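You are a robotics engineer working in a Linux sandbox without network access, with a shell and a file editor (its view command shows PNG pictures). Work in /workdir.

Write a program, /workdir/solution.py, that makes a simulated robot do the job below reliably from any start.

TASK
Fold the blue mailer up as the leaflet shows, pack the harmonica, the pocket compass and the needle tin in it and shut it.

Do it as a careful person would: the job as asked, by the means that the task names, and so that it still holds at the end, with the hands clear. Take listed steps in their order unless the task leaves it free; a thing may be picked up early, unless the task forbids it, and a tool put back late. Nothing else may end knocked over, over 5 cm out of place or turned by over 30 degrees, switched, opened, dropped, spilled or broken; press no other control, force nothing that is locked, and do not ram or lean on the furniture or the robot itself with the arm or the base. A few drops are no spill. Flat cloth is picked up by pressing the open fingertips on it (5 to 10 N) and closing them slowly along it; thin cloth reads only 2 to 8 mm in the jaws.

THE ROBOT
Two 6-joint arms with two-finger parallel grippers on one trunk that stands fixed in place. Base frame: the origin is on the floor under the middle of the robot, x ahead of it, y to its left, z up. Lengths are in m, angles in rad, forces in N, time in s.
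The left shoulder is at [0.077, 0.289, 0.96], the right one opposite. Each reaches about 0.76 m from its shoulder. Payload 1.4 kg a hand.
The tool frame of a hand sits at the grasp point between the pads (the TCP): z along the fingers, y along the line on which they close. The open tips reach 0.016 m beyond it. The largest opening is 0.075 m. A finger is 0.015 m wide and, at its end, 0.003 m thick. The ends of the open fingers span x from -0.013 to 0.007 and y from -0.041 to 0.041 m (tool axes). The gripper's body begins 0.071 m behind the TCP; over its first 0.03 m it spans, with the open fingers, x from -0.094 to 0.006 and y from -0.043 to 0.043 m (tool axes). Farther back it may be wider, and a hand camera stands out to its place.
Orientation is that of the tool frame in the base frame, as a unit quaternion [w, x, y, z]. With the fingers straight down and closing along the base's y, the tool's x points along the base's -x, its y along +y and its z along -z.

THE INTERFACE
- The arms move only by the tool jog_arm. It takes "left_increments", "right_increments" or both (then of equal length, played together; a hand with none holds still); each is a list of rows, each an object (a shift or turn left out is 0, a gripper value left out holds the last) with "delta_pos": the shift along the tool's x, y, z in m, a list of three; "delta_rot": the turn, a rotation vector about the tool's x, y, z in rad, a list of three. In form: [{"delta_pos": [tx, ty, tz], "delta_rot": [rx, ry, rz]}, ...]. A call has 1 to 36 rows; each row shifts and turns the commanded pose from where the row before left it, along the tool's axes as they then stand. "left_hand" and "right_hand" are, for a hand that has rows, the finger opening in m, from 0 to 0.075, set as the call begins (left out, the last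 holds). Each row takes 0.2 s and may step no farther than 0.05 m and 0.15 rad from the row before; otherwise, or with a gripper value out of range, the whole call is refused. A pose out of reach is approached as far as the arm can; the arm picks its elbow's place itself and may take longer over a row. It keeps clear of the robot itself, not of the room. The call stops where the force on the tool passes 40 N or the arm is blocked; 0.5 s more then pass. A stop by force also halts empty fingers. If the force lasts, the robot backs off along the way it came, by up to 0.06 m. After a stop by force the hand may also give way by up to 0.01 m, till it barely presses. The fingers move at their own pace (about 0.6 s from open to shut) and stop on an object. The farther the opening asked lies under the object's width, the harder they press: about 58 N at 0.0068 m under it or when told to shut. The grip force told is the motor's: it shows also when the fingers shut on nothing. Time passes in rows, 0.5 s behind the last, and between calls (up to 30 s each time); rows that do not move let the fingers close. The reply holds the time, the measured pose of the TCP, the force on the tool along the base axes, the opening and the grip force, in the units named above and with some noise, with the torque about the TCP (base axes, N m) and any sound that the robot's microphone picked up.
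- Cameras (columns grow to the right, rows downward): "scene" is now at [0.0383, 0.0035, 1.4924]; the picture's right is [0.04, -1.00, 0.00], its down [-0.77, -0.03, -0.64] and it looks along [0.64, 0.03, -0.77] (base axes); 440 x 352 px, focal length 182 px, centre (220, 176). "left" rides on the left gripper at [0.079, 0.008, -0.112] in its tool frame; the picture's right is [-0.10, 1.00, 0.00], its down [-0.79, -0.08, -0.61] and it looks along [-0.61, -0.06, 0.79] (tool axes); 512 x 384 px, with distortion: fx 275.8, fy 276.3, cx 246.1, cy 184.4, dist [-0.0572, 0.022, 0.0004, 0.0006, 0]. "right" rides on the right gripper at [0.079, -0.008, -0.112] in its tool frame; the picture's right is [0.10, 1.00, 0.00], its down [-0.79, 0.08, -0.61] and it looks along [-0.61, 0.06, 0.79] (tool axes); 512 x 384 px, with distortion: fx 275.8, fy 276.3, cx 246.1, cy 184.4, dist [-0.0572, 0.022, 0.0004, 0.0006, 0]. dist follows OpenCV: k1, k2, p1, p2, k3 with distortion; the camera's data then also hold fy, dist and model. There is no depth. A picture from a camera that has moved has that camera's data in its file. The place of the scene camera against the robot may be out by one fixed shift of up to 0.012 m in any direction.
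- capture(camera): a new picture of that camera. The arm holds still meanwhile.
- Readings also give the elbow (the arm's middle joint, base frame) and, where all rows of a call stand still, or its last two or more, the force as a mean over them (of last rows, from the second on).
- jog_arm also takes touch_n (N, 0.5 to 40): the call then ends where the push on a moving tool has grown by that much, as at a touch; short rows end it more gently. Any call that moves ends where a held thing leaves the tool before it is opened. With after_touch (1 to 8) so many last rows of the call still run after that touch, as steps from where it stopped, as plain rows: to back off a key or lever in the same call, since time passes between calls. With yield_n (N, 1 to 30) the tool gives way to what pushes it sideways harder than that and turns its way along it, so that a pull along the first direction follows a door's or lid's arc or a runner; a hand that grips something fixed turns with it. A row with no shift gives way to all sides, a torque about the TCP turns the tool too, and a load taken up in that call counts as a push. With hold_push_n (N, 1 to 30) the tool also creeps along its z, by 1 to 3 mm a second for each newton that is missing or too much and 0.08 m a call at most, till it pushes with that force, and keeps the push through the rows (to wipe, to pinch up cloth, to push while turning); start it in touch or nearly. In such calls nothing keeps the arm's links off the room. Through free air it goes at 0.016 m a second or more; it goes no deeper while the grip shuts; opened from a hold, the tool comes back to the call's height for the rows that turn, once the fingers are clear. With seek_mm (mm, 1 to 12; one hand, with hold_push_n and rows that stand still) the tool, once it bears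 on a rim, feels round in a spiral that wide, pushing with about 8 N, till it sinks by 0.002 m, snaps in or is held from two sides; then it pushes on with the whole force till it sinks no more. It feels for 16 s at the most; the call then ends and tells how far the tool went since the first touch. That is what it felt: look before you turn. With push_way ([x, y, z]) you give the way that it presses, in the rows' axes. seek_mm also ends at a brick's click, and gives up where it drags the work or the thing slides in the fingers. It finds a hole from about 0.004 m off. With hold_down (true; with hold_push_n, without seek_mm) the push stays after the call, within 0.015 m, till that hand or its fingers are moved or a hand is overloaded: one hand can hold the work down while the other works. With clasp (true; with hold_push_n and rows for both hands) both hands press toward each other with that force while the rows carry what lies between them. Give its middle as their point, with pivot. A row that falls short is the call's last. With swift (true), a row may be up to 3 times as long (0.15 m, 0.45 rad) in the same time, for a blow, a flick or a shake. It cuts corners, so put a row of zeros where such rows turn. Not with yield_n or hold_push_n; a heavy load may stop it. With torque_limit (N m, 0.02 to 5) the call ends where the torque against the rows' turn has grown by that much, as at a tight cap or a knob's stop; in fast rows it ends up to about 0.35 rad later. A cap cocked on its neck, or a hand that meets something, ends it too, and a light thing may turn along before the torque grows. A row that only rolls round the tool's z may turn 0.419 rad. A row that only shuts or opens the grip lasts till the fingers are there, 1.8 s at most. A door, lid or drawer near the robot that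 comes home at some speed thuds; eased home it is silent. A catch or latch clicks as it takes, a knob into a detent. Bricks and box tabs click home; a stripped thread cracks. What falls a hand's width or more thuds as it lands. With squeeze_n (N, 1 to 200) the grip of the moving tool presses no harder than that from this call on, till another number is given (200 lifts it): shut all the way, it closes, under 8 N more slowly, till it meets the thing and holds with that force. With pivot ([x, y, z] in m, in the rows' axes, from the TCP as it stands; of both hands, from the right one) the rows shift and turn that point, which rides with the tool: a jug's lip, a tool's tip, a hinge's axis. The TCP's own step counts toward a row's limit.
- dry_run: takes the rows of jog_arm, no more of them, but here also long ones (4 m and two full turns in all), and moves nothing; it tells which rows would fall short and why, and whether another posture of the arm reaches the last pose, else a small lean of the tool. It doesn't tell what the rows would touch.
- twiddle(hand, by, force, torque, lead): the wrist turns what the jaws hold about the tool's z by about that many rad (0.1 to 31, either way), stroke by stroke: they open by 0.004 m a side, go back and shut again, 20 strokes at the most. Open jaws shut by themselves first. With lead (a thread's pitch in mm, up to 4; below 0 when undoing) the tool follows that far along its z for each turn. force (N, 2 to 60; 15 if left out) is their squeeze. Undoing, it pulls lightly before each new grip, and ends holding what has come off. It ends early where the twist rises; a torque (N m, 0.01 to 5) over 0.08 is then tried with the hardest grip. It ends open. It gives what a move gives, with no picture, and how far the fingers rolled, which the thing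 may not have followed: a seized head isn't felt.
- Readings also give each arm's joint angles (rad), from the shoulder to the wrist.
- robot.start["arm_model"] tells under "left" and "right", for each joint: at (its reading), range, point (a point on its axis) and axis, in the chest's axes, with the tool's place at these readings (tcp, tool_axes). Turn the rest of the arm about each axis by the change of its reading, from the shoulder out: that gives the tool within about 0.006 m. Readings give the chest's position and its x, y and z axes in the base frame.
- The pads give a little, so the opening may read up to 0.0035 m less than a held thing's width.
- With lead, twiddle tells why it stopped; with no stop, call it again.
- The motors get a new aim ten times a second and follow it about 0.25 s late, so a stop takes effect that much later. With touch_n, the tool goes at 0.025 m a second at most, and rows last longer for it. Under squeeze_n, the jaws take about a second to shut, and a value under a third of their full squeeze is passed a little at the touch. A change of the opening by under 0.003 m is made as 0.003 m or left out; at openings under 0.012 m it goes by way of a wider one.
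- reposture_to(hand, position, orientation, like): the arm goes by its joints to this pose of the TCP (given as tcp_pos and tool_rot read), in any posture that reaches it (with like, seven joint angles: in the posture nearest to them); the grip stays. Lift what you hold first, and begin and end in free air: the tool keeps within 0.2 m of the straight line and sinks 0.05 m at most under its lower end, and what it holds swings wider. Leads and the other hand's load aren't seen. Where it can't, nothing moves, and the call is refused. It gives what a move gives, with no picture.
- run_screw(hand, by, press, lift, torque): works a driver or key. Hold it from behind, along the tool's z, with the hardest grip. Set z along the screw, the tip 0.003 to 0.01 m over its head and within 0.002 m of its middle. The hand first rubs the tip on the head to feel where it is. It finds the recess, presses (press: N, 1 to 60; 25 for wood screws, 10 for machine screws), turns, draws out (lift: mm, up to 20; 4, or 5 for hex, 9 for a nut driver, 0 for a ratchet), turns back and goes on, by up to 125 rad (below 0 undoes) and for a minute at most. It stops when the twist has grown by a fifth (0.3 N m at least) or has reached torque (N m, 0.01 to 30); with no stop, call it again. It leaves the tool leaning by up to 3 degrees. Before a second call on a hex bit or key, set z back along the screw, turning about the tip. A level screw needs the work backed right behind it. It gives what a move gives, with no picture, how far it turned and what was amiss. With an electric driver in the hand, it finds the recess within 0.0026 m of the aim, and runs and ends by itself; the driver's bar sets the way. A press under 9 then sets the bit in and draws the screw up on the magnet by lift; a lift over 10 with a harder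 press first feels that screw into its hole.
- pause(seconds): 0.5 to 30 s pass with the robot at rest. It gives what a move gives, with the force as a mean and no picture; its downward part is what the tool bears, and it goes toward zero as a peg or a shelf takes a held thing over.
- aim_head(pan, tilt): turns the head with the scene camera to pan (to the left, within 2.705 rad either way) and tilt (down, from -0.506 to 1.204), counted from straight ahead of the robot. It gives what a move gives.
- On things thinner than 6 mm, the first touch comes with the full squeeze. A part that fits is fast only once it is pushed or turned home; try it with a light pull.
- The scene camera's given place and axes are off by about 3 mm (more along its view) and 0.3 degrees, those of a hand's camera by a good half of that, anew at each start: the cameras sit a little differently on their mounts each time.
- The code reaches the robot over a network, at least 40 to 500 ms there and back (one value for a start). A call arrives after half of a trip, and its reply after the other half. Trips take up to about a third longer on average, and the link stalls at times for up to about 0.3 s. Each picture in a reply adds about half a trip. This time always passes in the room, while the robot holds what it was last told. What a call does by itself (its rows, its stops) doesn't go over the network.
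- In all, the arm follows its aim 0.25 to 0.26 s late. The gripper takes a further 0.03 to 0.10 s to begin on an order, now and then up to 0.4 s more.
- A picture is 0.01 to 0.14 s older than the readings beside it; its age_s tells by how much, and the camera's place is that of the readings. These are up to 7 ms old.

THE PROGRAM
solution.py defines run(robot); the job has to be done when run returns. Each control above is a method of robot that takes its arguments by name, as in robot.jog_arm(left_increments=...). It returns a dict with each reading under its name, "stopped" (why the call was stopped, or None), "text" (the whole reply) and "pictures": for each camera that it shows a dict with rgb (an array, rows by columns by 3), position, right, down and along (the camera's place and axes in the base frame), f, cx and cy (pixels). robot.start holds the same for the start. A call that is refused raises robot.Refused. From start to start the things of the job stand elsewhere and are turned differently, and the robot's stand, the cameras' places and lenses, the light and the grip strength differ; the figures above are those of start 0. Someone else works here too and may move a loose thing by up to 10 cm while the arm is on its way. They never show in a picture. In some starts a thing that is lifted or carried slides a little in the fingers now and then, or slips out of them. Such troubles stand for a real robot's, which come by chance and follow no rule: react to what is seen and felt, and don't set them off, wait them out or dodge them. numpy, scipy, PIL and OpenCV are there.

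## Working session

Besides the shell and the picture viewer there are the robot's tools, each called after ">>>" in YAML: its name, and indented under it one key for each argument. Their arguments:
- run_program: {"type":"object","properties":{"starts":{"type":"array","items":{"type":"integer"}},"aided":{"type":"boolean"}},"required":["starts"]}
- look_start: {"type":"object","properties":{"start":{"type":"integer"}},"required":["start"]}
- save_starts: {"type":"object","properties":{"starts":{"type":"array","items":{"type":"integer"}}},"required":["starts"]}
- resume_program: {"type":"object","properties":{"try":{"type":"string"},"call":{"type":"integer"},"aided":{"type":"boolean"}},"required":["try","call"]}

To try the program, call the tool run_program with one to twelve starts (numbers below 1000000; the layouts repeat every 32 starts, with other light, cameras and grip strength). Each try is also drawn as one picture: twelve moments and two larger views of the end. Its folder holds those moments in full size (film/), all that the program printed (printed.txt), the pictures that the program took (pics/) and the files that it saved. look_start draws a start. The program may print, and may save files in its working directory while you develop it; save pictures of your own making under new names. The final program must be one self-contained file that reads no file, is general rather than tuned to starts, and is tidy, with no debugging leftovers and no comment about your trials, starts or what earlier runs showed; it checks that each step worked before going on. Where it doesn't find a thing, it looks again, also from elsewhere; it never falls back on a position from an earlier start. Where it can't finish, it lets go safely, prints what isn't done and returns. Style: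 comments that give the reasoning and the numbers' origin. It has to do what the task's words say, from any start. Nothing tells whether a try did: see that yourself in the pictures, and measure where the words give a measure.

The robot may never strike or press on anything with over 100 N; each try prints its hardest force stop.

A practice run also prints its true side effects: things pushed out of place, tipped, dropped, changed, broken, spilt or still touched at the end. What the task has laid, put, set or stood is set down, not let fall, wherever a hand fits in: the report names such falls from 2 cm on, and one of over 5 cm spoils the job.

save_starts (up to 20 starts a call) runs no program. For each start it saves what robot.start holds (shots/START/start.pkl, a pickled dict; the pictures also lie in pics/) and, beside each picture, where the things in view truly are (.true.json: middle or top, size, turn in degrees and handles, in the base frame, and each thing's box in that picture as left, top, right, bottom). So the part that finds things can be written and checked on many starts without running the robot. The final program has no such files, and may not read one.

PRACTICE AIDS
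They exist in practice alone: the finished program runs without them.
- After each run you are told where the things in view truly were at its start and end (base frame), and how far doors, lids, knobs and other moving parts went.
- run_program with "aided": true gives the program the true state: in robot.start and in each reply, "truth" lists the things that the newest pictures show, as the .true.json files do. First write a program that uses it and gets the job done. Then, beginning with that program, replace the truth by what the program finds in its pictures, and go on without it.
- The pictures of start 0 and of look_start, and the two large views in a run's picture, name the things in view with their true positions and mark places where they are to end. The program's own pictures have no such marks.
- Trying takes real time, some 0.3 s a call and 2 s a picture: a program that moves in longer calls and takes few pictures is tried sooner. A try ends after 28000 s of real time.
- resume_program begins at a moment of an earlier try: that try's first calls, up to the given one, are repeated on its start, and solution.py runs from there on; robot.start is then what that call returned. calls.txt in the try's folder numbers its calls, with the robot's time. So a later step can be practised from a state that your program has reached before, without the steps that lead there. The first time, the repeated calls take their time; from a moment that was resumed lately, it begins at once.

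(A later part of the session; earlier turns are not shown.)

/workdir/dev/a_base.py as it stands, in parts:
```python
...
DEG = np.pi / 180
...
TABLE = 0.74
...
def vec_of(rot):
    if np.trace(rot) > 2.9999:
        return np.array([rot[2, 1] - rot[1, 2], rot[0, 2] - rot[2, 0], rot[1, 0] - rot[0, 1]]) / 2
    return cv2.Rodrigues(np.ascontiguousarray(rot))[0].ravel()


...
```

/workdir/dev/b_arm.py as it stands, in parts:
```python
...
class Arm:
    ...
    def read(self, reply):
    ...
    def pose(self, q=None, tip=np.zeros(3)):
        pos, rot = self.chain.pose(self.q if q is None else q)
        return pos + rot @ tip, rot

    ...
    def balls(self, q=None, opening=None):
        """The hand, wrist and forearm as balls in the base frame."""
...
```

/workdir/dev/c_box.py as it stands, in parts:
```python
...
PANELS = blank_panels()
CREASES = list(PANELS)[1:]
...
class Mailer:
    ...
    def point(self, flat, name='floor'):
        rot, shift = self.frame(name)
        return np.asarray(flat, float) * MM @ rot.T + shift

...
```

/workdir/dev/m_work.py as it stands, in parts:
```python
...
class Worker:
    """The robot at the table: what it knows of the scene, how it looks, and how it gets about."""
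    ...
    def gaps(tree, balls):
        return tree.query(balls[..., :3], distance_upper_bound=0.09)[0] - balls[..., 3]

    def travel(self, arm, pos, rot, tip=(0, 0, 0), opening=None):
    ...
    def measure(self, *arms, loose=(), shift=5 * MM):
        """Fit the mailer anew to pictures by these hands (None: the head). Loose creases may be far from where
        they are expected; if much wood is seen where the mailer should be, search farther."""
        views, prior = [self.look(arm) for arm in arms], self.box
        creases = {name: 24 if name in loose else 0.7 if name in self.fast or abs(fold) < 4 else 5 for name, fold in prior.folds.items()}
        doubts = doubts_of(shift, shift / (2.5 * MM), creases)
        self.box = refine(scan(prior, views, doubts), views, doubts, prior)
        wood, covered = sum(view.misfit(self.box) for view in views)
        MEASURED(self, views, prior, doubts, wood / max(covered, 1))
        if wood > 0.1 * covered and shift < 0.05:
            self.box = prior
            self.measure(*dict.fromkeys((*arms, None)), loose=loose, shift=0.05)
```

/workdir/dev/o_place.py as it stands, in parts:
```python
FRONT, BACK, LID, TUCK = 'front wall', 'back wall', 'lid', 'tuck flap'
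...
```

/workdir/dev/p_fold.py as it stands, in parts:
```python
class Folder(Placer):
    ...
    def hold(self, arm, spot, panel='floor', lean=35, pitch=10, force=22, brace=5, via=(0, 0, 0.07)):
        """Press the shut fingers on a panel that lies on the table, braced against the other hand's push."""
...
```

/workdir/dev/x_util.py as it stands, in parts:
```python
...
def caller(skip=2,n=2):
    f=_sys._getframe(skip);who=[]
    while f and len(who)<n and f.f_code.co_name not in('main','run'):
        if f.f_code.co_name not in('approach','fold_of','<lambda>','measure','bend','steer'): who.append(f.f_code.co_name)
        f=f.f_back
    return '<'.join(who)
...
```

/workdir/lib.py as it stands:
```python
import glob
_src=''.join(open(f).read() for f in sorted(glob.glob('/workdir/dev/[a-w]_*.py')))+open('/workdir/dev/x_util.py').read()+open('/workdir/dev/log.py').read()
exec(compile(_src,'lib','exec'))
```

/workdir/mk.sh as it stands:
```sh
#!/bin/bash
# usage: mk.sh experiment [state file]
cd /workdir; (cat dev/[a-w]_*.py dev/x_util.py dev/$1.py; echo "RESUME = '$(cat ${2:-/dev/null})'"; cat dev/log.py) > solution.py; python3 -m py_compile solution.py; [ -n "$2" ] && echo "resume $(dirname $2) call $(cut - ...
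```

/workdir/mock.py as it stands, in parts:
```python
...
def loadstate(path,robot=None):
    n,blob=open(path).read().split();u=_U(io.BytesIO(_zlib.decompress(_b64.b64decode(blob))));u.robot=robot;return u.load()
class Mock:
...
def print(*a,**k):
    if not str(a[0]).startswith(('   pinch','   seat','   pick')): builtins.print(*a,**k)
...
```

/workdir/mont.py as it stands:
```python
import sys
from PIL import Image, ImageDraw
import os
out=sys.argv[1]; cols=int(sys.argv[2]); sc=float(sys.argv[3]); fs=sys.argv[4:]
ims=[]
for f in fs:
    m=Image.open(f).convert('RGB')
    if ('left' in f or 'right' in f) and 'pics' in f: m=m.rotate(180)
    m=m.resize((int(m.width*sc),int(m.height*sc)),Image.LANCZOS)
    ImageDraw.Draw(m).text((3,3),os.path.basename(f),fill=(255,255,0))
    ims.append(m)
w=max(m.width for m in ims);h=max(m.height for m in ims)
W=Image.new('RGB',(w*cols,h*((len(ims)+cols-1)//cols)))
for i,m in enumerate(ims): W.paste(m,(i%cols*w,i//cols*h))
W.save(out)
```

View /workdir/v/a.png

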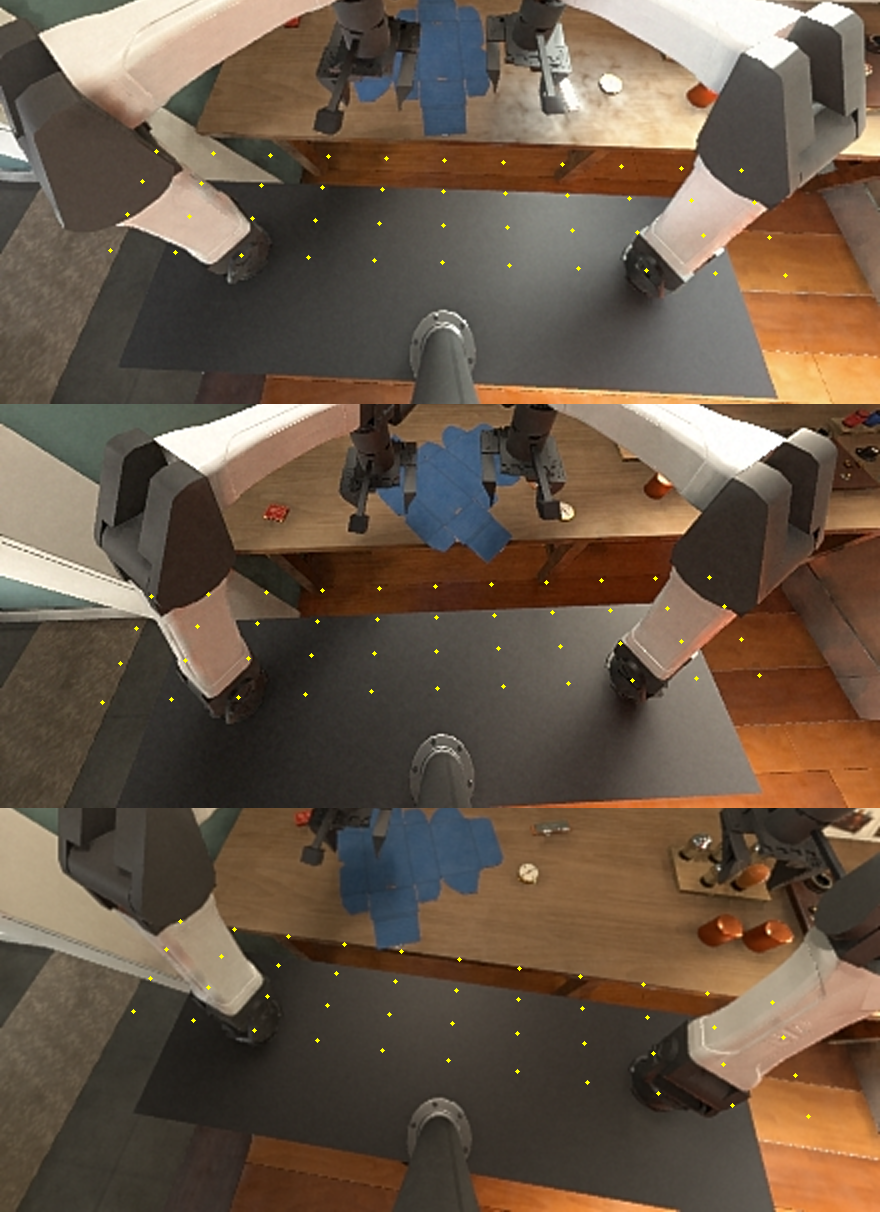

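```bash
cd /workdir; python3 - <<'EOF'
s=open('dev/m_work.py').read()
s=s.replace('''        return tree.query(balls[..., :3], distance_upper_bound=0.09)[0] - balls[..., 3]
''','''        """How far balls are from these obstacles, and from the plate that the arms stand on."""
        plate = np.linalg.norm(np.maximum(balls[..., [0, 2]] - (0.165, 0.93), 0), axis=-1)
        return np.minimum(tree.query(balls[..., :3], distance_upper_bound=0.09)[0], plate) - balls[..., 3]
''')
s=s.replace('''        creases = {name: 24 if name in loose else 0.7 if name in self.fast or abs(fold) < 4 else 5 for name, fold in prior.folds.items()}
''','''        flat = {name for name in CREASES if prior.point(PANELS[name].outline, name)[:, 2].max() < TABLE + 0.004}
        creases = {name: 24 if name in loose else 0.7 if name in self.fast | flat else 6 for name in CREASES}
''')
open('dev/m_work.py','w').write(s)
s=open('mock.py').read()
s=s.replace("""        if m<2:""","""        g=Worker.gaps(cKDTree(np.zeros((1,3))),a.balls()).min()
        if g<0.003: print('   plate',a.hand,'%.0f'%(g*1e3),caller(3,3))
        if m<2:""")
open('mock.py','w').write(s)
EOF
python3 mock.py runs/060_start24/state_take_stock.txt | grep -v ^==; ./mk.sh e1
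```

```text
#### runs/060_start24/state_take_stock.txt
   park harmonica [ 403.7 -269.9] [ 380. -440.]
   park pocket compass [ 423.1 -371.6] [ 480. -430.]
   plate left -23 travel<hold<fold_front
   plate left -6 unhold<fold_front<dry
TROUBLE turn_round the left hand finds no free way travel:1072<approach:1495<pinch:1524<pinch_front:1547<turn_round:1823
```

>>> run_program:
  starts: [0,2,13,22]
  aided: true

```text
start 0: the program ran to its end; ended at 522 s after 436 calls; force stops 0; side effects: order box is still touched; picture: runs/062_start0/film.png
truly, at the start (base frame, m): blue mailer middle [0.397, 0.024, 0.741], turned -75.0 degrees; harmonica middle [0.457, -0.278, 0.748], turned -58.0 degrees; blue mailer inside top [0.401, 0.025, 0.743], turned -75.0 degrees; pocket compass middle [0.553, -0.219, 0.748], turned 12.0 degrees; needle tin middle [0.441, 0.24, 0.748], turned -14.0 degrees; blue mailer left front ear middle [0.29, 0.106, 0.741], turned to -0.0 degrees (shut 90.0, open 0.0); blue mailer left outer wall middle [0.365, 0.14, 0.741], turned to -0.0 degrees (shut 90.0, open 0.0); blue mailer left wall top middle [0.356, 0.173, 0.741], turned to -0.0 degrees (shut 90.0, open 0.0); blue mailer front wall middle [0.317, 0.002, 0.741], turned to 0.0 degrees (shut 90.0, open 0.0); blue mailer left inner wall middle [0.347, 0.206, 0.741], turned to -0.0 degrees (shut 90.0, open 0.0); blue mailer left back ear middle [0.447, 0.149, 0.741], turned to 0.0 degrees (shut 90.0, open 0.0); blue mailer back wall middle [0.477, 0.046, 0.741], turned to -0.0 degrees (shut 90.0, open 0.0); blue mailer right front ear middle [0.346, -0.101, 0.741], turned to -0.0 degrees (shut 90.0, open 0.0); blue mailer right outer wall middle [0.428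, -0.092, 0.741], turned to -0.0 degrees (shut 90.0, open 0.0); copper shield can middle [0.405, -0.57, 0.773], turned -90.0 degrees; blue mailer left lid wing middle [0.529, 0.164, 0.741], turned to 0.0 degrees (shut 90.0, open 0.0)
truly, at the end (base frame, m): blue mailer middle [0.404, -0.027, 0.741], turned -3.0 degrees; harmonica middle [0.592, -0.299, 0.748], turned 0.0 degrees; blue mailer inside top [0.404, -0.023, 0.743], turned -3.0 degrees; pocket compass middle [0.575, -0.365, 0.748], turned 40.0 degrees; needle tin middle [0.584, 0.268, 0.748], turned -4.0 degrees; blue mailer left outer wall middle [0.284, -0.021, 0.742], turned to 0.0 degrees (shut 90.0, open 0.0); blue mailer left back ear middle [0.3, 0.037, 0.771], turned to -13.4 degrees (shut 90.0, open 0.0); blue mailer back wall middle [0.407, 0.027, 0.773], turned to 85.9 degrees (shut 90.0, open 0.0); blue mailer left wall top middle [0.249, -0.019, 0.742], turned to 0.0 degrees (shut 90.0, open 0.0); blue mailer left front ear middle [0.292, -0.1, 0.754], turned to 0.1 degrees (shut 90.0, open 0.0); blue mailer left lid wing middle [0.307, 0.045, 0.853], turned to 0.1 degrees (shut 90.0, open 0.0); blue mailer front wall middle [0.4, -0.107, 0.755], turned to 25.5 degrees (shut 90.0, open 0.0); blue mailer left inner wall middle [0.215, -0.017, 0.742], turned to -0.0 degrees (shut 90.0, open 0.0); blue mailer lid middle [0.407, 0.04, 0.853], turned to -9.0 degrees (shut 90.0, open 0.0); blue mailer right back ear middle [0.514, 0.026, 0.771], turned to -13.4 degrees (shut 90.0, open 0.0); blue mailer right outer wall middle [0.524, -0.033, 0.742], turned to 0.0 degrees (shut 90.0, open 0.0)
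truly, parts that move: blue mailer left front ear turns from 90 (shut) to 0 (open) degrees: -0 at the start, -0 to 0.1 on the way, 0.1 at the end; blue mailer left outer wall turns from 90 (shut) to 0 (open) degrees: -0 at the start, -0 to 0.2 on the way, 0 at the end; blue mailer left wall top turns from 90 (shut) to 0 (open) degrees: -0 at the start, -0 to 0.1 on the way, 0 at the end; blue mailer front wall turns from 90 (shut) to 0 (open) degrees: 0 at the start, 0 to 51.5 on the way, 25.5 at the end; blue mailer left inner wall turns from 90 (shut) to 0 (open) degrees: -0 at the start, -0 to -0 on the way, -0 at the end; blue mailer left back ear turns from 90 (shut) to 0 (open) degrees: 0 at the start, -27.9 to 0.3 on the way, -13.4 at the end; blue mailer back wall turns from 90 (shut) to 0 (open) degrees: -0 at the start, -0 to 147 on the way, 85.9 at the end; blue mailer right front ear turns from 90 (shut) to 0 (open) degrees: -0 at the start, -0 to 0.2 on the way, 0.1 at the end
TROUBLE a row fell short @ send:344<follow:364<hold:1510<fold_front:1816<steps:2001

start 2: the program ran to its end; ended at 447 s after 375 calls; force stops 0; side effects: none; picture: runs/062_start2/film.png
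truly, at the start (base frame, m): blue mailer middle [0.453, 0.195, 0.741], turned -161.0 degrees; harmonica middle [0.585, -0.193, 0.748], turned -74.0 degrees; blue mailer inside top [0.454, 0.191, 0.743], turned -161.0 degrees; pocket compass middle [0.447, -0.135, 0.748], turned 41.0 degrees; needle tin middle [0.533, 0.422, 0.748], turned 115.0 degrees; copper shield can middle [0.355, -0.52, 0.773], turned -90.0 degrees; silvered amplifier tube middle [0.477, -0.532, 0.79], turned -90.0 degrees; blue mailer right front ear middle [0.325, 0.238, 0.741], turned to -0.0 degrees (shut 90.0, open 0.0); blue mailer right outer wall middle [0.339, 0.156, 0.741], turned to -0.0 degrees (shut 90.0, open 0.0); blue mailer right wall top middle [0.306, 0.145, 0.741], turned to -0.0 degrees (shut 90.0, open 0.0); blue mailer right inner wall middle [0.274, 0.135, 0.741], turned to -0.0 degrees (shut 90.0, open 0.0); copper shield can middle [0.355, -0.61, 0.773], turned -90.0 degrees; blue mailer front wall middle [0.426, 0.273, 0.741], turned to 0.0 degrees (shut 90.0, open 0.0); amber detector tube middle [0.477, -0.598, 0.79], turned -90.0 degrees; silvered amplifier tube middle [0.543, -0.499, 0.79], turned -90.0 degrees; blue mailer right back ear middle [0.377, 0.083, 0.741], turned to 0.0 degrees (shut 90.0, open 0.0)
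truly, at the end (base frame, m): blue mailer middle [0.397, 0.02, 0.741], turned -2.0 degrees; harmonica middle [0.593, -0.239, 0.748], turned 6.0 degrees; blue mailer inside top [0.398, 0.024, 0.743], turned -2.0 degrees; pocket compass middle [0.568, -0.309, 0.748], turned 47.0 degrees; blue mailer left back ear middle [0.295, 0.086, 0.771], turned to -24.6 degrees (shut 90.0, open 0.0); blue mailer left outer wall middle [0.278, 0.025, 0.742], turned to 0.0 degrees (shut 90.0, open 0.0); blue mailer left lid wing middle [0.3, 0.086, 0.853], turned to 0.3 degrees (shut 90.0, open 0.0); blue mailer left wall top middle [0.243, 0.027, 0.742], turned to 0.0 degrees (shut 90.0, open 0.0); blue mailer left front ear middle [0.287, -0.055, 0.751], turned to 0.2 degrees (shut 90.0, open 0.0); blue mailer back wall middle [0.4, 0.072, 0.773], turned to 89.4 degrees (shut 90.0, open 0.0); blue mailer left inner wall middle [0.209, 0.028, 0.742], turned to -0.0 degrees (shut 90.0, open 0.0); blue mailer lid middle [0.4, 0.081, 0.854], turned to -9.9 degrees (shut 90.0, open 0.0); blue mailer front wall middle [0.394, -0.061, 0.752], turned to 19.0 degrees (shut 90.0, open 0.0); blue mailer tuck flap middle [0.4, 0.087, 0.93], turned to 18.5 degrees (shut 90.0, open 0.0); blue mailer right lid wing middle [0.5, 0.077, 0.853], turned to 0.2 degrees (shut 90.0, open 0.0); blue mailer right back ear middle [0.505, 0.077, 0.771], turned to -24.6 degrees (shut 90.0, open 0.0)
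truly, parts that move: blue mailer right front ear turns from 90 (shut) to 0 (open) degrees: -0 at the start, -0.1 to 0.2 on the way, 0 at the end; blue mailer right outer wall turns from 90 (shut) to 0 (open) degrees: -0 at the start, -0 to 0.5 on the way, 0 at the end; blue mailer right wall top turns from 90 (shut) to 0 (open) degrees: -0 at the start, -0 to 0.4 on the way, 0.3 at the end; blue mailer right inner wall turns from 90 (shut) to 0 (open) degrees: -0 at the start, -0 to 0.1 on the way, 0 at the end; blue mailer front wall turns from 90 (shut) to 0 (open) degrees: 0 at the start, 0 to 43.7 on the way, 19 at the end; blue mailer right back ear turns from 90 (shut) to 0 (open) degrees: 0 at the start, -46.5 to 0.3 on the way, -24.6 at the end; blue mailer left front ear turns from 90 (shut) to 0 (open) degrees: -0 at the start, -0 to 0.3 on the way, 0.2 at the end; blue mailer back wall turns from 90 (shut) to 0 (open) degrees: -0 at the start, -0.1 to 151.5 on the way, 89.4 at the end
TROUBLE a row fell short @ send:344<follow:364<hold:1508<fold_front:1816<steps:2001

start 13: the program ran to its end; ended at 254 s after 225 calls; force stops 0; side effects: order box lid is still touched; picture: runs/062_start13/film.png
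truly, at the start (base frame, m): blue mailer middle [0.469, 0.072, 0.741], turned -18.0 degrees; harmonica middle [0.422, -0.323, 0.748], turned 170.0 degrees; blue mailer inside top [0.47, 0.076, 0.743], turned -18.0 degrees; pocket compass middle [0.459, -0.174, 0.748], turned 68.0 degrees; needle tin middle [0.533, 0.516, 0.748], turned 133.0 degrees; blue mailer left front ear middle [0.341, 0.027, 0.741], turned to -0.0 degrees (shut 90.0, open 0.0); blue mailer front wall middle [0.443, -0.007, 0.741], turned to 0.0 degrees (shut 90.0, open 0.0); blue mailer left inner wall middle [0.289, 0.129, 0.741], turned to -0.0 degrees (shut 90.0, open 0.0); blue mailer left wall top middle [0.321, 0.119, 0.741], turned to -0.0 degrees (shut 90.0, open 0.0); blue mailer left outer wall middle [0.354, 0.108, 0.741], turned to -0.0 degrees (shut 90.0, open 0.0); blue mailer left back ear middle [0.391, 0.182, 0.741], turned to 0.0 degrees (shut 90.0, open 0.0); blue mailer left lid wing middle [0.424, 0.259, 0.741], turned to 0.0 degrees (shut 90.0, open 0.0); blue mailer right front ear middle [0.546, -0.039, 0.741], turned to -0.0 degrees (shut 90.0, open 0.0); blue mailer back wall middle [0.494, 0.151, 0.741], turned to -0.0 degrees (shut 90.0, open 0.0); blue mailer lid middle [0.519, 0.228, 0.741], turned to -0.0 degrees (shut 90.0, open 0.0); blue mailer right outer wall middle [0.583, 0.035, 0.741], turned to -0.0 degrees (shut 90.0, open 0.0)
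truly, at the end (base frame, m): blue mailer middle [0.408, 0.052, 0.742], turned -4.0 degrees; harmonica middle [0.419, -0.359, 0.748], turned 171.0 degrees; blue mailer inside top [0.409, 0.056, 0.743], turned -4.0 degrees; pocket compass middle [0.564, -0.198, 0.748], turned 62.0 degrees; needle tin middle [0.533, 0.516, 0.748], turned 133.0 degrees; blue mailer lid middle [0.419, 0.216, 0.741], turned to 0.1 degrees (shut 90.0, open 0.0); blue mailer back wall middle [0.414, 0.135, 0.742], turned to -0.2 degrees (shut 90.0, open 0.0); blue mailer tuck flap middle [0.424, 0.293, 0.742], turned to 0.2 degrees (shut 90.0, open 0.0); blue mailer right lid wing middle [0.519, 0.209, 0.742], turned to 0.1 degrees (shut 90.0, open 0.0); blue mailer left lid wing middle [0.319, 0.222, 0.742], turned to 0.1 degrees (shut 90.0, open 0.0); blue mailer right back ear middle [0.521, 0.126, 0.742], turned to 0.1 degrees (shut 90.0, open 0.0); blue mailer left back ear middle [0.306, 0.14, 0.742], turned to 0.1 degrees (shut 90.0, open 0.0); blue mailer right outer wall middle [0.528, 0.044, 0.742], turned to 0.0 degrees (shut 90.0, open 0.0); blue mailer left outer wall middle [0.289, 0.06, 0.742], turned to 0.0 degrees (shut 90.0, open 0.0); blue mailer right wall top middle [0.563, 0.041, 0.742], turned to 0.0 degrees (shut 90.0, open 0.0); blue mailer left wall top middle [0.254, 0.062, 0.742], turned to -0.0 degrees (shut 90.0, open 0.0)
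truly, parts that move: blue mailer left front ear turns from 90 (shut) to 0 (open) degrees: -0 at the start, -0 to 0.1 on the way, 0.1 at the end; blue mailer front wall turns from 90 (shut) to 0 (open) degrees: 0 at the start, -0.3 to 54.9 on the way, 27.3 at the end; blue mailer left inner wall turns from 90 (shut) to 0 (open) degrees: -0 at the start, -0 to -0 on the way, -0 at the end; blue mailer left wall top turns from 90 (shut) to 0 (open) degrees: -0 at the start, -0 to -0 on the way, -0 at the end; blue mailer left outer wall turns from 90 (shut) to 0 (open) degrees: -0 at the start, -0 to -0 on the way, 0 at the end; blue mailer left back ear turns from 90 (shut) to 0 (open) degrees: 0 at the start, 0 to 0.1 on the way, 0.1 at the end; blue mailer left lid wing turns from 90 (shut) to 0 (open) degrees: 0 at the start, 0 to 0.1 on the way, 0.1 at the end; blue mailer right front ear turns from 90 (shut) to 0 (open) degrees: -0 at the start, -0 to -0 on the way, 0 at the end
TROUBLE stopped in row 2 (right hand): the arm was blocked (hand on something outside); the commanded pose is now the measured one @ follow:372<hold:1510<start_tuck:1801<steps:2001

start 22: the program ran to its end; ended at 411 s after 334 calls; force stops 2, the hardest at 40 N; side effects: order box is still touched; picture: runs/062_start22/film.png
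truly, at the start (base frame, m): blue mailer middle [0.545, 0.051, 0.741], turned 40.0 degrees; harmonica middle [0.507, -0.228, 0.748], turned 153.0 degrees; blue mailer inside top [0.542, 0.054, 0.743], turned 40.0 degrees; pocket compass middle [0.629, -0.239, 0.748], turned 42.0 degrees; needle tin middle [0.386, 0.346, 0.748], turned 67.0 degrees; copper shield can middle [0.455, -0.57, 0.773], turned -90.0 degrees; copper shield can middle [0.455, -0.66, 0.773], turned -90.0 degrees; blue mailer left lid wing middle [0.362, 0.111, 0.741], turned to 0.0 degrees (shut 90.0, open 0.0); blue mailer tuck flap middle [0.388, 0.235, 0.741], turned to -0.0 degrees (shut 90.0, open 0.0); blue mailer lid middle [0.438, 0.176, 0.741], turned to -0.0 degrees (shut 90.0, open 0.0); silvered amplifier tube middle [0.577, -0.582, 0.79], turned -90.0 degrees; blue mailer left back ear middle [0.41, 0.043, 0.741], turned to 0.0 degrees (shut 90.0, open 0.0); amber detector tube middle [0.577, -0.648, 0.79], turned -90.0 degrees; blue mailer back wall middle [0.491, 0.114, 0.741], turned to -0.0 degrees (shut 90.0, open 0.0); blue mailer right lid wing middle [0.515, 0.241, 0.741], turned to 0.0 degrees (shut 90.0, open 0.0); silvered amplifier tube middle [0.643, -0.549, 0.79], turned -90.0 degrees
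truly, at the end (base frame, m): blue mailer middle [0.44, -0.021, 0.741], turned 3.0 degrees; blue mailer inside top [0.44, -0.017, 0.743], turned 3.0 degrees; needle tin middle [0.383, 0.428, 0.748], turned 21.0 degrees; blue mailer front wall middle [0.445, -0.101, 0.755], turned to 26.3 degrees (shut 90.0, open 0.0); blue mailer back wall middle [0.436, 0.054, 0.762], turned to 41.4 degrees (shut 90.0, open 0.0); blue mailer left front ear middle [0.337, -0.106, 0.755], turned to 0.0 degrees (shut 90.0, open 0.0); blue mailer left outer wall middle [0.32, -0.028, 0.742], turned to 0.1 degrees (shut 90.0, open 0.0); blue mailer lid middle [0.432, 0.114, 0.817], turned to 0.8 degrees (shut 90.0, open 0.0); blue mailer right outer wall middle [0.56, -0.014, 0.742], turned to 0.5 degrees (shut 90.0, open 0.0); blue mailer tuck flap middle [0.429, 0.166, 0.874], turned to 15.2 degrees (shut 90.0, open 0.0); blue mailer left back ear middle [0.329, 0.047, 0.761], turned to 0.1 degrees (shut 90.0, open 0.0); blue mailer right back ear middle [0.543, 0.059, 0.761], turned to 0.1 degrees (shut 90.0, open 0.0); blue mailer left wall top middle [0.286, -0.03, 0.742], turned to -0.0 degrees (shut 90.0, open 0.0); blue mailer left lid wing middle [0.332, 0.108, 0.817], turned to 0.3 degrees (shut 90.0, open 0.0); blue mailer right lid wing middle [0.532, 0.12, 0.817], turned to 0.1 degrees (shut 90.0, open 0.0); blue mailer left inner wall middle [0.252, -0.032, 0.742], turned to -0.0 degrees (shut 90.0, open 0.0)
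truly, parts that move: blue mailer left lid wing turns from 90 (shut) to 0 (open) degrees: 0 at the start, 0 to 0.3 on the way, 0.3 at the end; blue mailer tuck flap turns from 90 (shut) to 0 (open) degrees: -0 at the start, -0 to 41.1 on the way, 15.2 at the end; blue mailer lid turns from 90 (shut) to 0 (open) degrees: -0 at the start, -0 to 8.5 on the way, 0.8 at the end; blue mailer left back ear turns from 90 (shut) to 0 (open) degrees: 0 at the start, 0 to 0.1 on the way, 0.1 at the end; blue mailer back wall turns from 90 (shut) to 0 (open) degrees: -0 at the start, -0.1 to 83.1 on the way, 41.4 at the end; blue mailer right lid wing turns from 90 (shut) to 0 (open) degrees: 0 at the start, 0 to 0.1 on the way, 0.1 at the end; blue mailer left inner wall turns from 90 (shut) to 0 (open) degrees: -0 at the start, -0 to -0 on the way, -0 at the end; blue mailer left wall top turns from 90 (shut) to 0 (open) degrees: -0 at the start, -0 to -0 on the way, -0 at the end
TROUBLE stopped in row 4 (left hand): the force on the tool passed its limit at 40 N (the readings are from after the stop); the commanded pose is now the measured one @ follow:372<push_back_wall:1705<fold_back:1809<steps:2001
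```

```bash
cd /workdir; for d in $(ls -d runs/* | sort -V | tail -4); do echo "#### $d"; grep -v "== checkpoint" $d/notes.txt | cut -c1-200 | tail -n 12; done
```

```text
#### runs/062_start0
395 M push_back_wall<fold_back err -2 -1 -0.5 (prior -3 -5 -0.5) fw=26(-3) bw=42(-4) l=1(+4) tf=15 lfe=0(-7) misfit 0.00
409    >> 474.7 the right forearm leant on something, up to 4 N
410    >> 475.7 the right forearm leant on something, up to 4 N
411    >> 476.8 the right forearm leant on something, up to 4 N
415    >> 495.2 the right forearm leant on something, up to 4 N
416    >> 496.3 the right forearm leant on something, up to 5 N
417    >> 497.3 the right forearm leant on something, up to 5 N
424 M fold_back<steps err 1 1 -0.1 (prior -2 0 -0.5) fw=26 bw=86(-4) l=-9(+7) tf=18 lfe=0(-7) lbe=-13(+5) llw=0(+4) rbe=-13(+12) misfit 0.01
424 ===== fold_front
431 M hold<fold_front err -1 0 0.1 (prior 1 1 -0.1) fw=26 bw=86 l=-9 tf=18 lbe=-13(+3) rbe=-13 misfit 0.01
436    >> 522.2 left hand out of reach, approached as far as the arm can: row 6 (row 6: the arm would meet the robot's body; short by 0.012 m and 0.035 rad)
436 TROUBLE a row fell short @ send:344<follow:364<hold:1510<fold_front:1816<steps:2001
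#### runs/062_start2
356    >> 409.5 the right forearm leant on something, up to 5 N
358    >> 426.0 the right forearm leant on something, up to 6 N
359    >> 427.0 the right forearm leant on something, up to 7 N
360    >> 428.0 the right forearm leant on something, up to 7 N
361    >> 429.0 the right forearm leant on something, up to 5 N
362    >> 429.7 the right forearm leant on something, up to 4 N
363    >> 431.7 the right forearm leant on something, up to 4 N
367 M fold_back<steps err 2 1 -0.8 (prior 1 -1 -0.9) fw=19 bw=89(-10) l=-10(+16) tf=18(-3) lbe=-25(+29) liw=-0(+20) llw=0(+5) rbe=-25(+23) rlw=0(+4) misfit 0.01
367 ===== fold_front
374 M hold<fold_front err -1 -0 -0.5 (prior 2 1 -0.8) fw=19 bw=89 l=-10 tf=18 lbe=-25(+5) liw=-0(+19) rbe=-25(+14) misfit 0.02
375    >> 446.7 left hand out of reach, approached as far as the arm can: row 4 (row 4: the arm would meet the robot's body; short by 0.004 m and 0.0 rad)
375 TROUBLE a row fell short @ send:344<follow:364<hold:1508<fold_front:1816<steps:2001
#### runs/062_start13
145 ===== start_front
150 M hold<start_front err 0 -0 0.3 (prior -0 -0 0.3)  misfit 0.01
158 M lift<start_flap err 0 -0 0.4 (prior 0 -0 0.3)  misfit 0.01
174 M start_flap<start_front err 2 1 0.3 (prior 0 -0 0.4) fw=16(-4) misfit 0.01
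181 M hold<start_front err 0 -0 0.3 (prior 2 1 0.3) fw=16 lfe=0(-4) misfit 0.01
192 M tilt_up<start_front err 1 2 0.2 (prior 0 -0 0.3) fw=16 misfit 0.01
210 M start_front<steps err 2 4 0.3 (prior 1 2 0.2) fw=27 rfe=0(-4) misfit 0.01
212 ===== start_tuck
218 M hold<start_tuck err 1 -1 0.4 (prior 2 4 0.3) fw=27 lfe=0(-3) rfe=0(-4) misfit 0.00
223    >> 251.1 stopped in row 7 (right hand): the arm was blocked (hand on something outside); the commanded pose is now the measured one
225    >> 254.2 stopped in row 2 (right hand): the arm was blocked (hand on something outside); the commanded pose is now the measured one
225 TROUBLE stopped in row 2 (right hand): the arm was blocked (hand on something outside); the commanded pose is now the measured one @ follow:372<hold:1510<start_tuck:1801<steps:2001
#### runs/062_start22
249 M hold<start_tuck err 0 1 0.0 (prior 0 4 -0.2) fw=26 rfe=0(-3) misfit 0.00
260 M lift<start_flap err -1 -0 -0.4 (prior 0 1 0.0) fw=26 rfe=0(-3) misfit 0.00
278 M start_flap<start_tuck err -2 -0 -0.0 (prior -1 -0 -0.4) fw=26 tf=14 lfe=0(-4) rfe=0(-3) misfit 0.00
279 ===== fold_back
285 M hold<fold_back err -0 -0 -0.0 (prior -2 -0 -0.0) fw=26 tf=14 lfe=0(-3) misfit 0.01
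295 M scoop<raise_lid err -1 -2 -0.1 (prior -0 -0 -0.0) fw=26 tf=14 lfe=0(-3) misfit 0.00
304    pinch tuck flap left 2.1
331 M push_back_wall<fold_back err -0 -1 0.2 (prior -1 -4 -0.1) fw=26 bw=42(-5) l=1(+7) tf=15 misfit 0.00
332    >> 407.6 stopped in row 7 (left hand): the force on the tool passed its limit at 40 N (the readings are from after the stop); the commanded pose is now the measured one
332    .. left ahead 154 mm 3 deg [ 24.  -0.   6. -37.  10.  36.]
334    >> 410.8 stopped in row 4 (left hand): the force on the tool passed its limit at 40 N (the readings are from after the stop); the commanded pose is now the measured one
334 TROUBLE stopped in row 4 (left hand): the force on the tool passed its limit at 40 N (the readings are from after the stop); the commanded pose is now the measured one @ follow:372<push_back_wall:
```

```bash
cd /workdir; tail -8 runs/062_start13/log.txt; echo; tail -8 runs/062_start22/log.txt; grep -h "edge\|park\| F \| S " runs/062*/notes.txt; python3 mont.py v/a.png 3 1.2 $(ls runs/062_start22/film/* | tail -1) $(ls runs/062_start22/pics/*png | tail -3) $(ls runs/062_start13/film/* | tail -1) $(ls runs/062_start0/film/* | tail -1)
```

```text
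215 244.0 r L[1 0 0] 0.0 R[-3 -2  0] 0.0 rest:381<settle:402<approach:1496
219 245.8 r L[ 0  0 -1] 0.0 R[0 0 0] 0.0 hold:1508<start_tuck:1801<steps:2001
220 246.6 r L[ 0 -1 -1] 0.0 R[0 0 0] 0.0 rest:381<settle:385<hold:1509
221 247.6 r L[ 0 -1 -1] 0.0 R[ 2  2 -1] 0.0 rest:381<settle:402<hold:1509
222 248.6 r L[ 0  0 -1] 0.0 R[ 1  0 -1] 0.0 rest:381<settle:402<hold:1509
223 251.1 r L[0 0 0] 0.0 R[ 0 -1  5] 0.0 hold:1510<start_tuck:1801<steps:2001
224 252.7 lr L[-1  0 -2] 0.0 R[ 1 -2 15] 0.0 hold:1510<start_tuck:1801<steps:2001
225 254.2 r L[0 0 0] 0.0 R[ 0 -2  4] 0.0 hold:1510<start_tuck:1801<steps:2001

324 396.6 l L[0 0 0] 30.1 R[ 0 -1 20] 0.0 rest:381<let_go:1099<raise_lid:1686
325 398.0 l L[ 0  0 -1] 30.1 R[ 0 -1 22] 0.0 let_go:1101<raise_lid:1686<fold_back:1808
326 402.7 l L[ 0  0 -1] 0.0 R[-1  1 21] 0.0 travel:1073<approach:1495<push_back_wall:1704
327 403.6 l L[0 0 1] 0.0 R[-1  0 20] 0.0 rest:381<settle:385<approach:1496
328 404.7 l L[-1 -1  1] 0.0 R[ 0  1 22] 0.0 rest:381<settle:402<approach:1496
332 407.6 l L[0 1 0] 0.0 R[-1  0  2] 0.0 push_back_wall:1705<fold_back:1809<steps:2001
333 409.3 lr L[-1  6  5] 0.0 R[ 0  0 22] 0.0 push_back_wall:1705<fold_back:1809<steps:2001
334 410.8 l L[0 0 0] 0.0 R[ 0 -1  3] 0.0 push_back_wall:1705<fold_back:1809<steps:2001
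93 F ('h', array([-0.,  2.])) ('pc', array([-130., -393.])) ('nt', array([1., 0.]))
93    edge 0.285 C 0.410 -0.030 span [-520.  520.]
99 S harmonica 0.61 [-2.  2.] -2
106    park harmonica [ 450.2 -274.5] [ 590. -300.]
115 S harmonica 1.02 [1.6 0. ] 0
120 S pocket compass 0.59 [ 3. -2.] 0
128    park pocket compass [ 542.8 -220.1] [ 570. -370.]
137 S pocket compass 0.77 [ 3.7 -2.7] 0
142 S needle tin 1.10 [1. 2.] 0
151    park needle tin [431.2 242.1] [580. 270.]
160 S needle tin 1.07 [1.6 2. ] 1
87 F ('h', array([ 1., -2.])) ('pc', array([ 3., -0.])) ('nt', array([-2.,  2.]))
87    edge 0.290 C 0.410 0.050 span [-425.  610.]
90 S harmonica 0.67 [ 3. -4.] 0
99    park harmonica [ 421.  -322.4] [ 420. -360.]
108 S harmonica 0.67 [ 2.1 -3.3] -2
112 S pocket compass 0.91 [ 4. -1.] 0
123    park pocket compass [ 459.  -174.1] [ 570. -200.]
132 S pocket compass 0.84 [ 3.4 -1.9] 0
88 F ('h', array([-1., -1.])) ('pc', array([-0.,  0.])) ('nt', array([3., 2.]))
88    edge 0.240 C 0.410 0.020 span [-475.  575.]
93 S harmonica 0.44 [ 2. -2.] 0
105    park harmonica [ 590. -190.] [ 590. -240.]
114 S harmonica 0.78 [-1.1 -0.9] 0
119 S pocket compass 0.75 [ 2. -0.] 0
128    park pocket compass [ 448.3 -137.5] [ 570. -310.]
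137 S pocket compass 0.67 [ 2.7 -1.8] 0
88 F ('h', array([-0., -3.])) ('pc', array([ 2., -1.])) ('nt', array([-2., -1.]))
88    edge 0.330 C 0.430 -0.027 span [-515.  520.]
94 S harmonica 0.64 [ 1. -4.] 2
102    park harmonica [ 496.4 -226.2] [ 580. -410.]
111 S harmonica 0.69 [ 2.5 -1.6] 0
116 S needle tin 1.15 [-2.  1.] -1
127    park needle tin [373.2 343.5] [380. 430.]
135 S needle tin 1.14 [-1.5  1.4] 0
```

View /workdir/v/a.png

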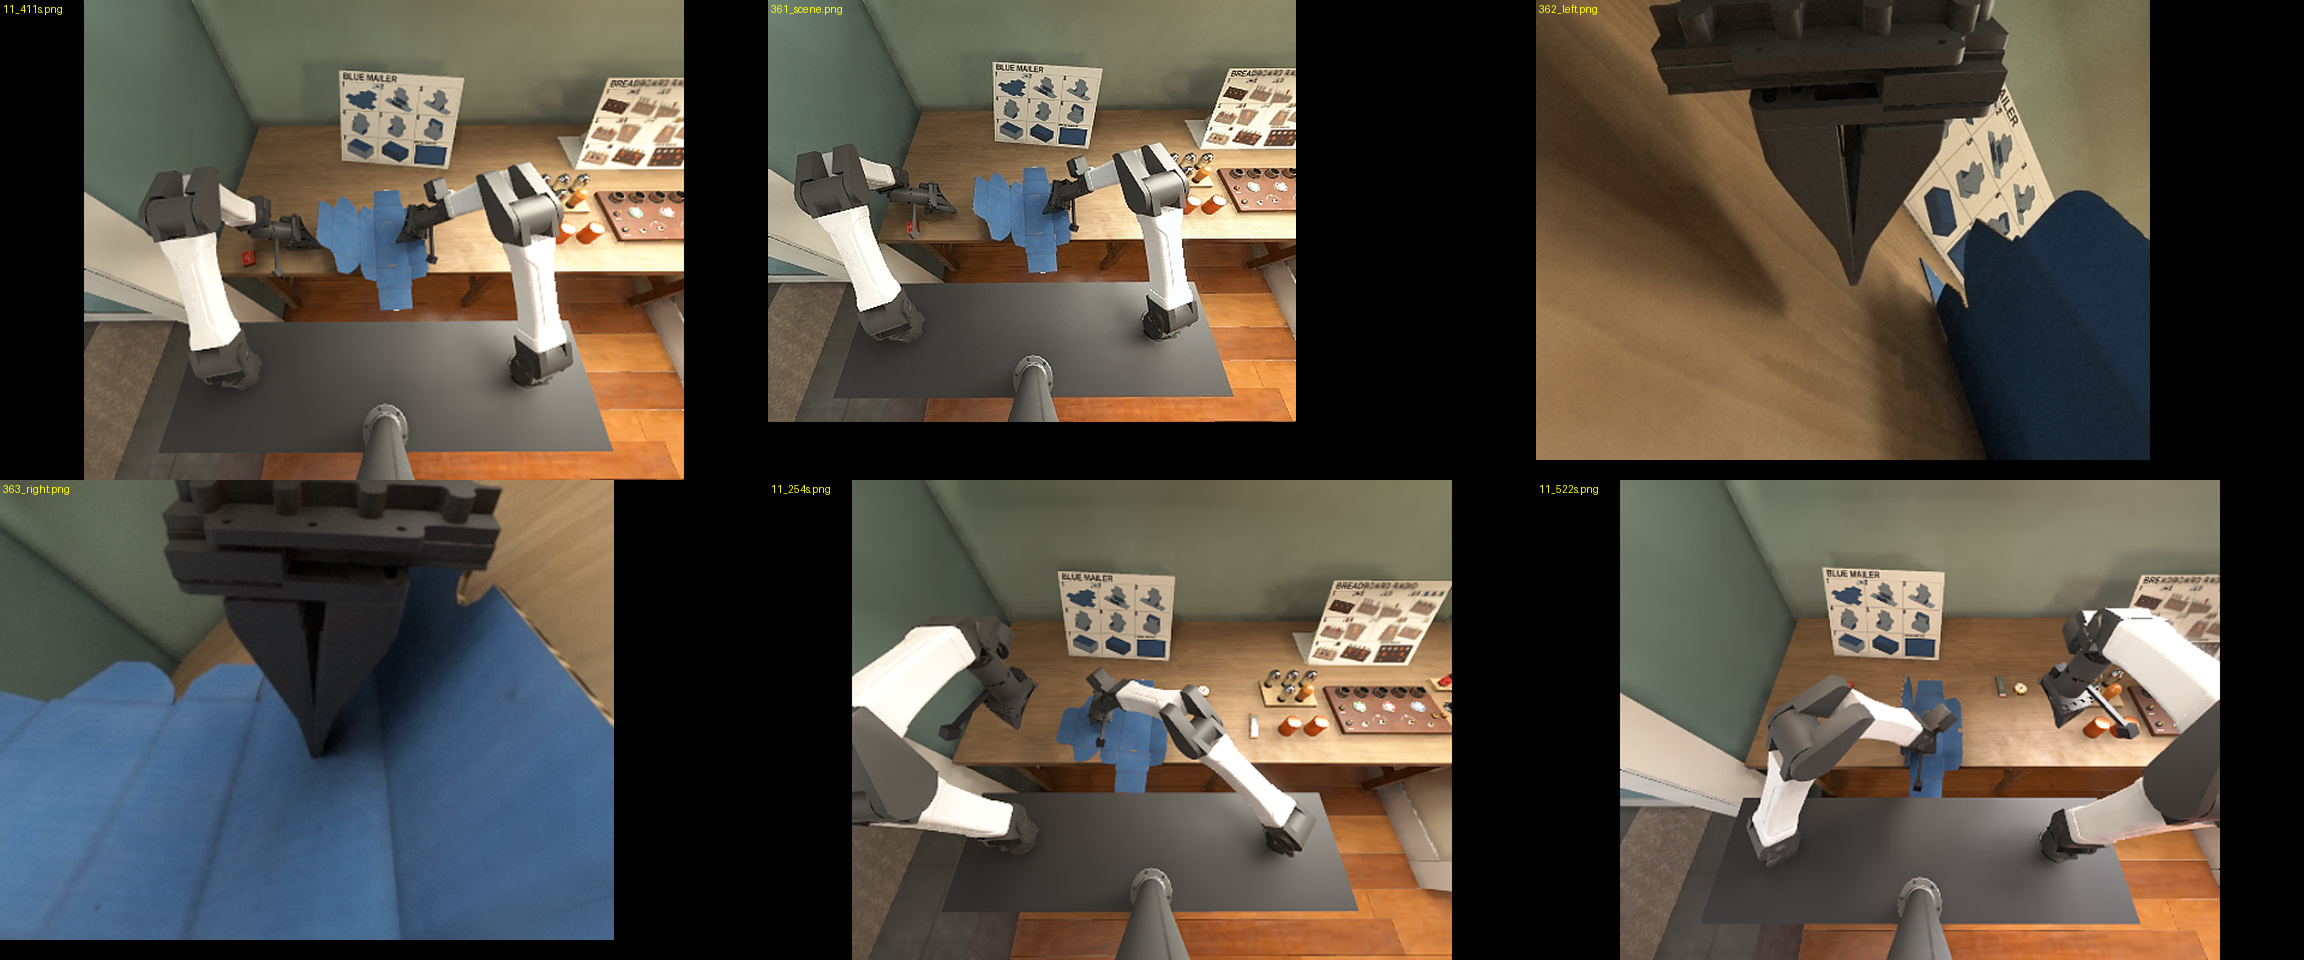

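```bash
cd /workdir; cat > t1.py <<'EOF'
exec(open('mock.py').read().split("if __name__")[0])
def test(path,f):
    global ROBOT
    J=loadstate(path);ROBOT=J.robot=J.body.robot=Mock();ROBOT.rows=0
    a=f(J);p,r=a.nominal.pose(a.q_told);p0,r0=a.nominal.pose(a.q_aim)
    print(path,'lag %.0f mm %.1f deg'%(np.linalg.norm(p-p0)*1e3,np.linalg.norm(vec_of(r@r0.T))/DEG),(a.q_told-a.q_aim)/DEG,'cam x-r %.0f aim, %.0f told'%tuple((a.balls(q)[-5,0]-0.023)*1e3 for q in(a.q_aim,a.q_told)),'z %.0f'%(a.balls(a.q_told)[-5,2]*1e3))
for r in('061_start24','062_start0','062_start2','062_start22','062_start13'):
    test('runs/%s/state_start_front.txt'%r,lambda J:(J.hold(J.right,(165,0),LID),J.right)[1])
Worker.gaps=staticmethod(lambda tree,balls:tree.query(balls[..., :3], distance_upper_bound=0.09)[0]-balls[...,3])
for r in('061_start24','062_start0','062_start2'):
    test('runs/%s/state_fold_back.txt'%r,lambda J:(J.hold(J.left,(15, 70), force=18, brace=2, lean=2, pitch=28, via=(-0.012, 0.05, 0.1)),J.left)[1])
J=loadstate('runs/061_start24/state_right_ears.txt');print(J.right.balls(np.array([-9,15,158,-22,41,16])*DEG)[-5]*1e3)
J=loadstate('runs/062_start2/state_fold_back.txt');print(J.box.x,J.box.yaw)
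EOF
python3 t1.py | grep -v plate
```

```text
runs/061_start24/state_start_front.txt lag 153 mm 21.8 deg [ 2.   9.1  4.8  7.2  6.7 -1.8] cam x-r 286 aim, 233 told z 762
runs/062_start0/state_start_front.txt lag 161 mm 23.4 deg [ 1.6  9.   5.3  8.4  7.3 -2.8] cam x-r 276 aim, 223 told z 760
runs/062_start2/state_start_front.txt lag 165 mm 23.1 deg [ 1.8  9.3  5.   8.2  6.  -1.9] cam x-r 276 aim, 225 told z 750
runs/062_start22/state_start_front.txt lag 160 mm 21.9 deg [ 1.9  9.5  5.2  6.4  7.5 -2. ] cam x-r 299 aim, 247 told z 755
runs/062_start13/state_start_front.txt lag 173 mm 23.5 deg [ 1.8  9.8  5.   8.1  6.5 -2. ] cam x-r 288 aim, 239 told z 734
runs/061_start24/state_fold_back.txt lag 85 mm 12.9 deg [ 0.1  6.6  3.5  1.9 -5.6  0.9] cam x-r 184 aim, 151 told z 796
runs/062_start0/state_fold_back.txt lag 78 mm 12.8 deg [ 0.3  6.   2.6  3.1 -5.8  0.7] cam x-r 169 aim, 138 told z 803
runs/062_start2/state_fold_back.txt lag 78 mm 13.0 deg [ 0.2  5.7  3.3  3.1 -4.9  0.5] cam x-r 171 aim, 136 told z 807
[ 166.  -270.   849.3   23. ]
0.40232809642869316 87.22222212080193
```

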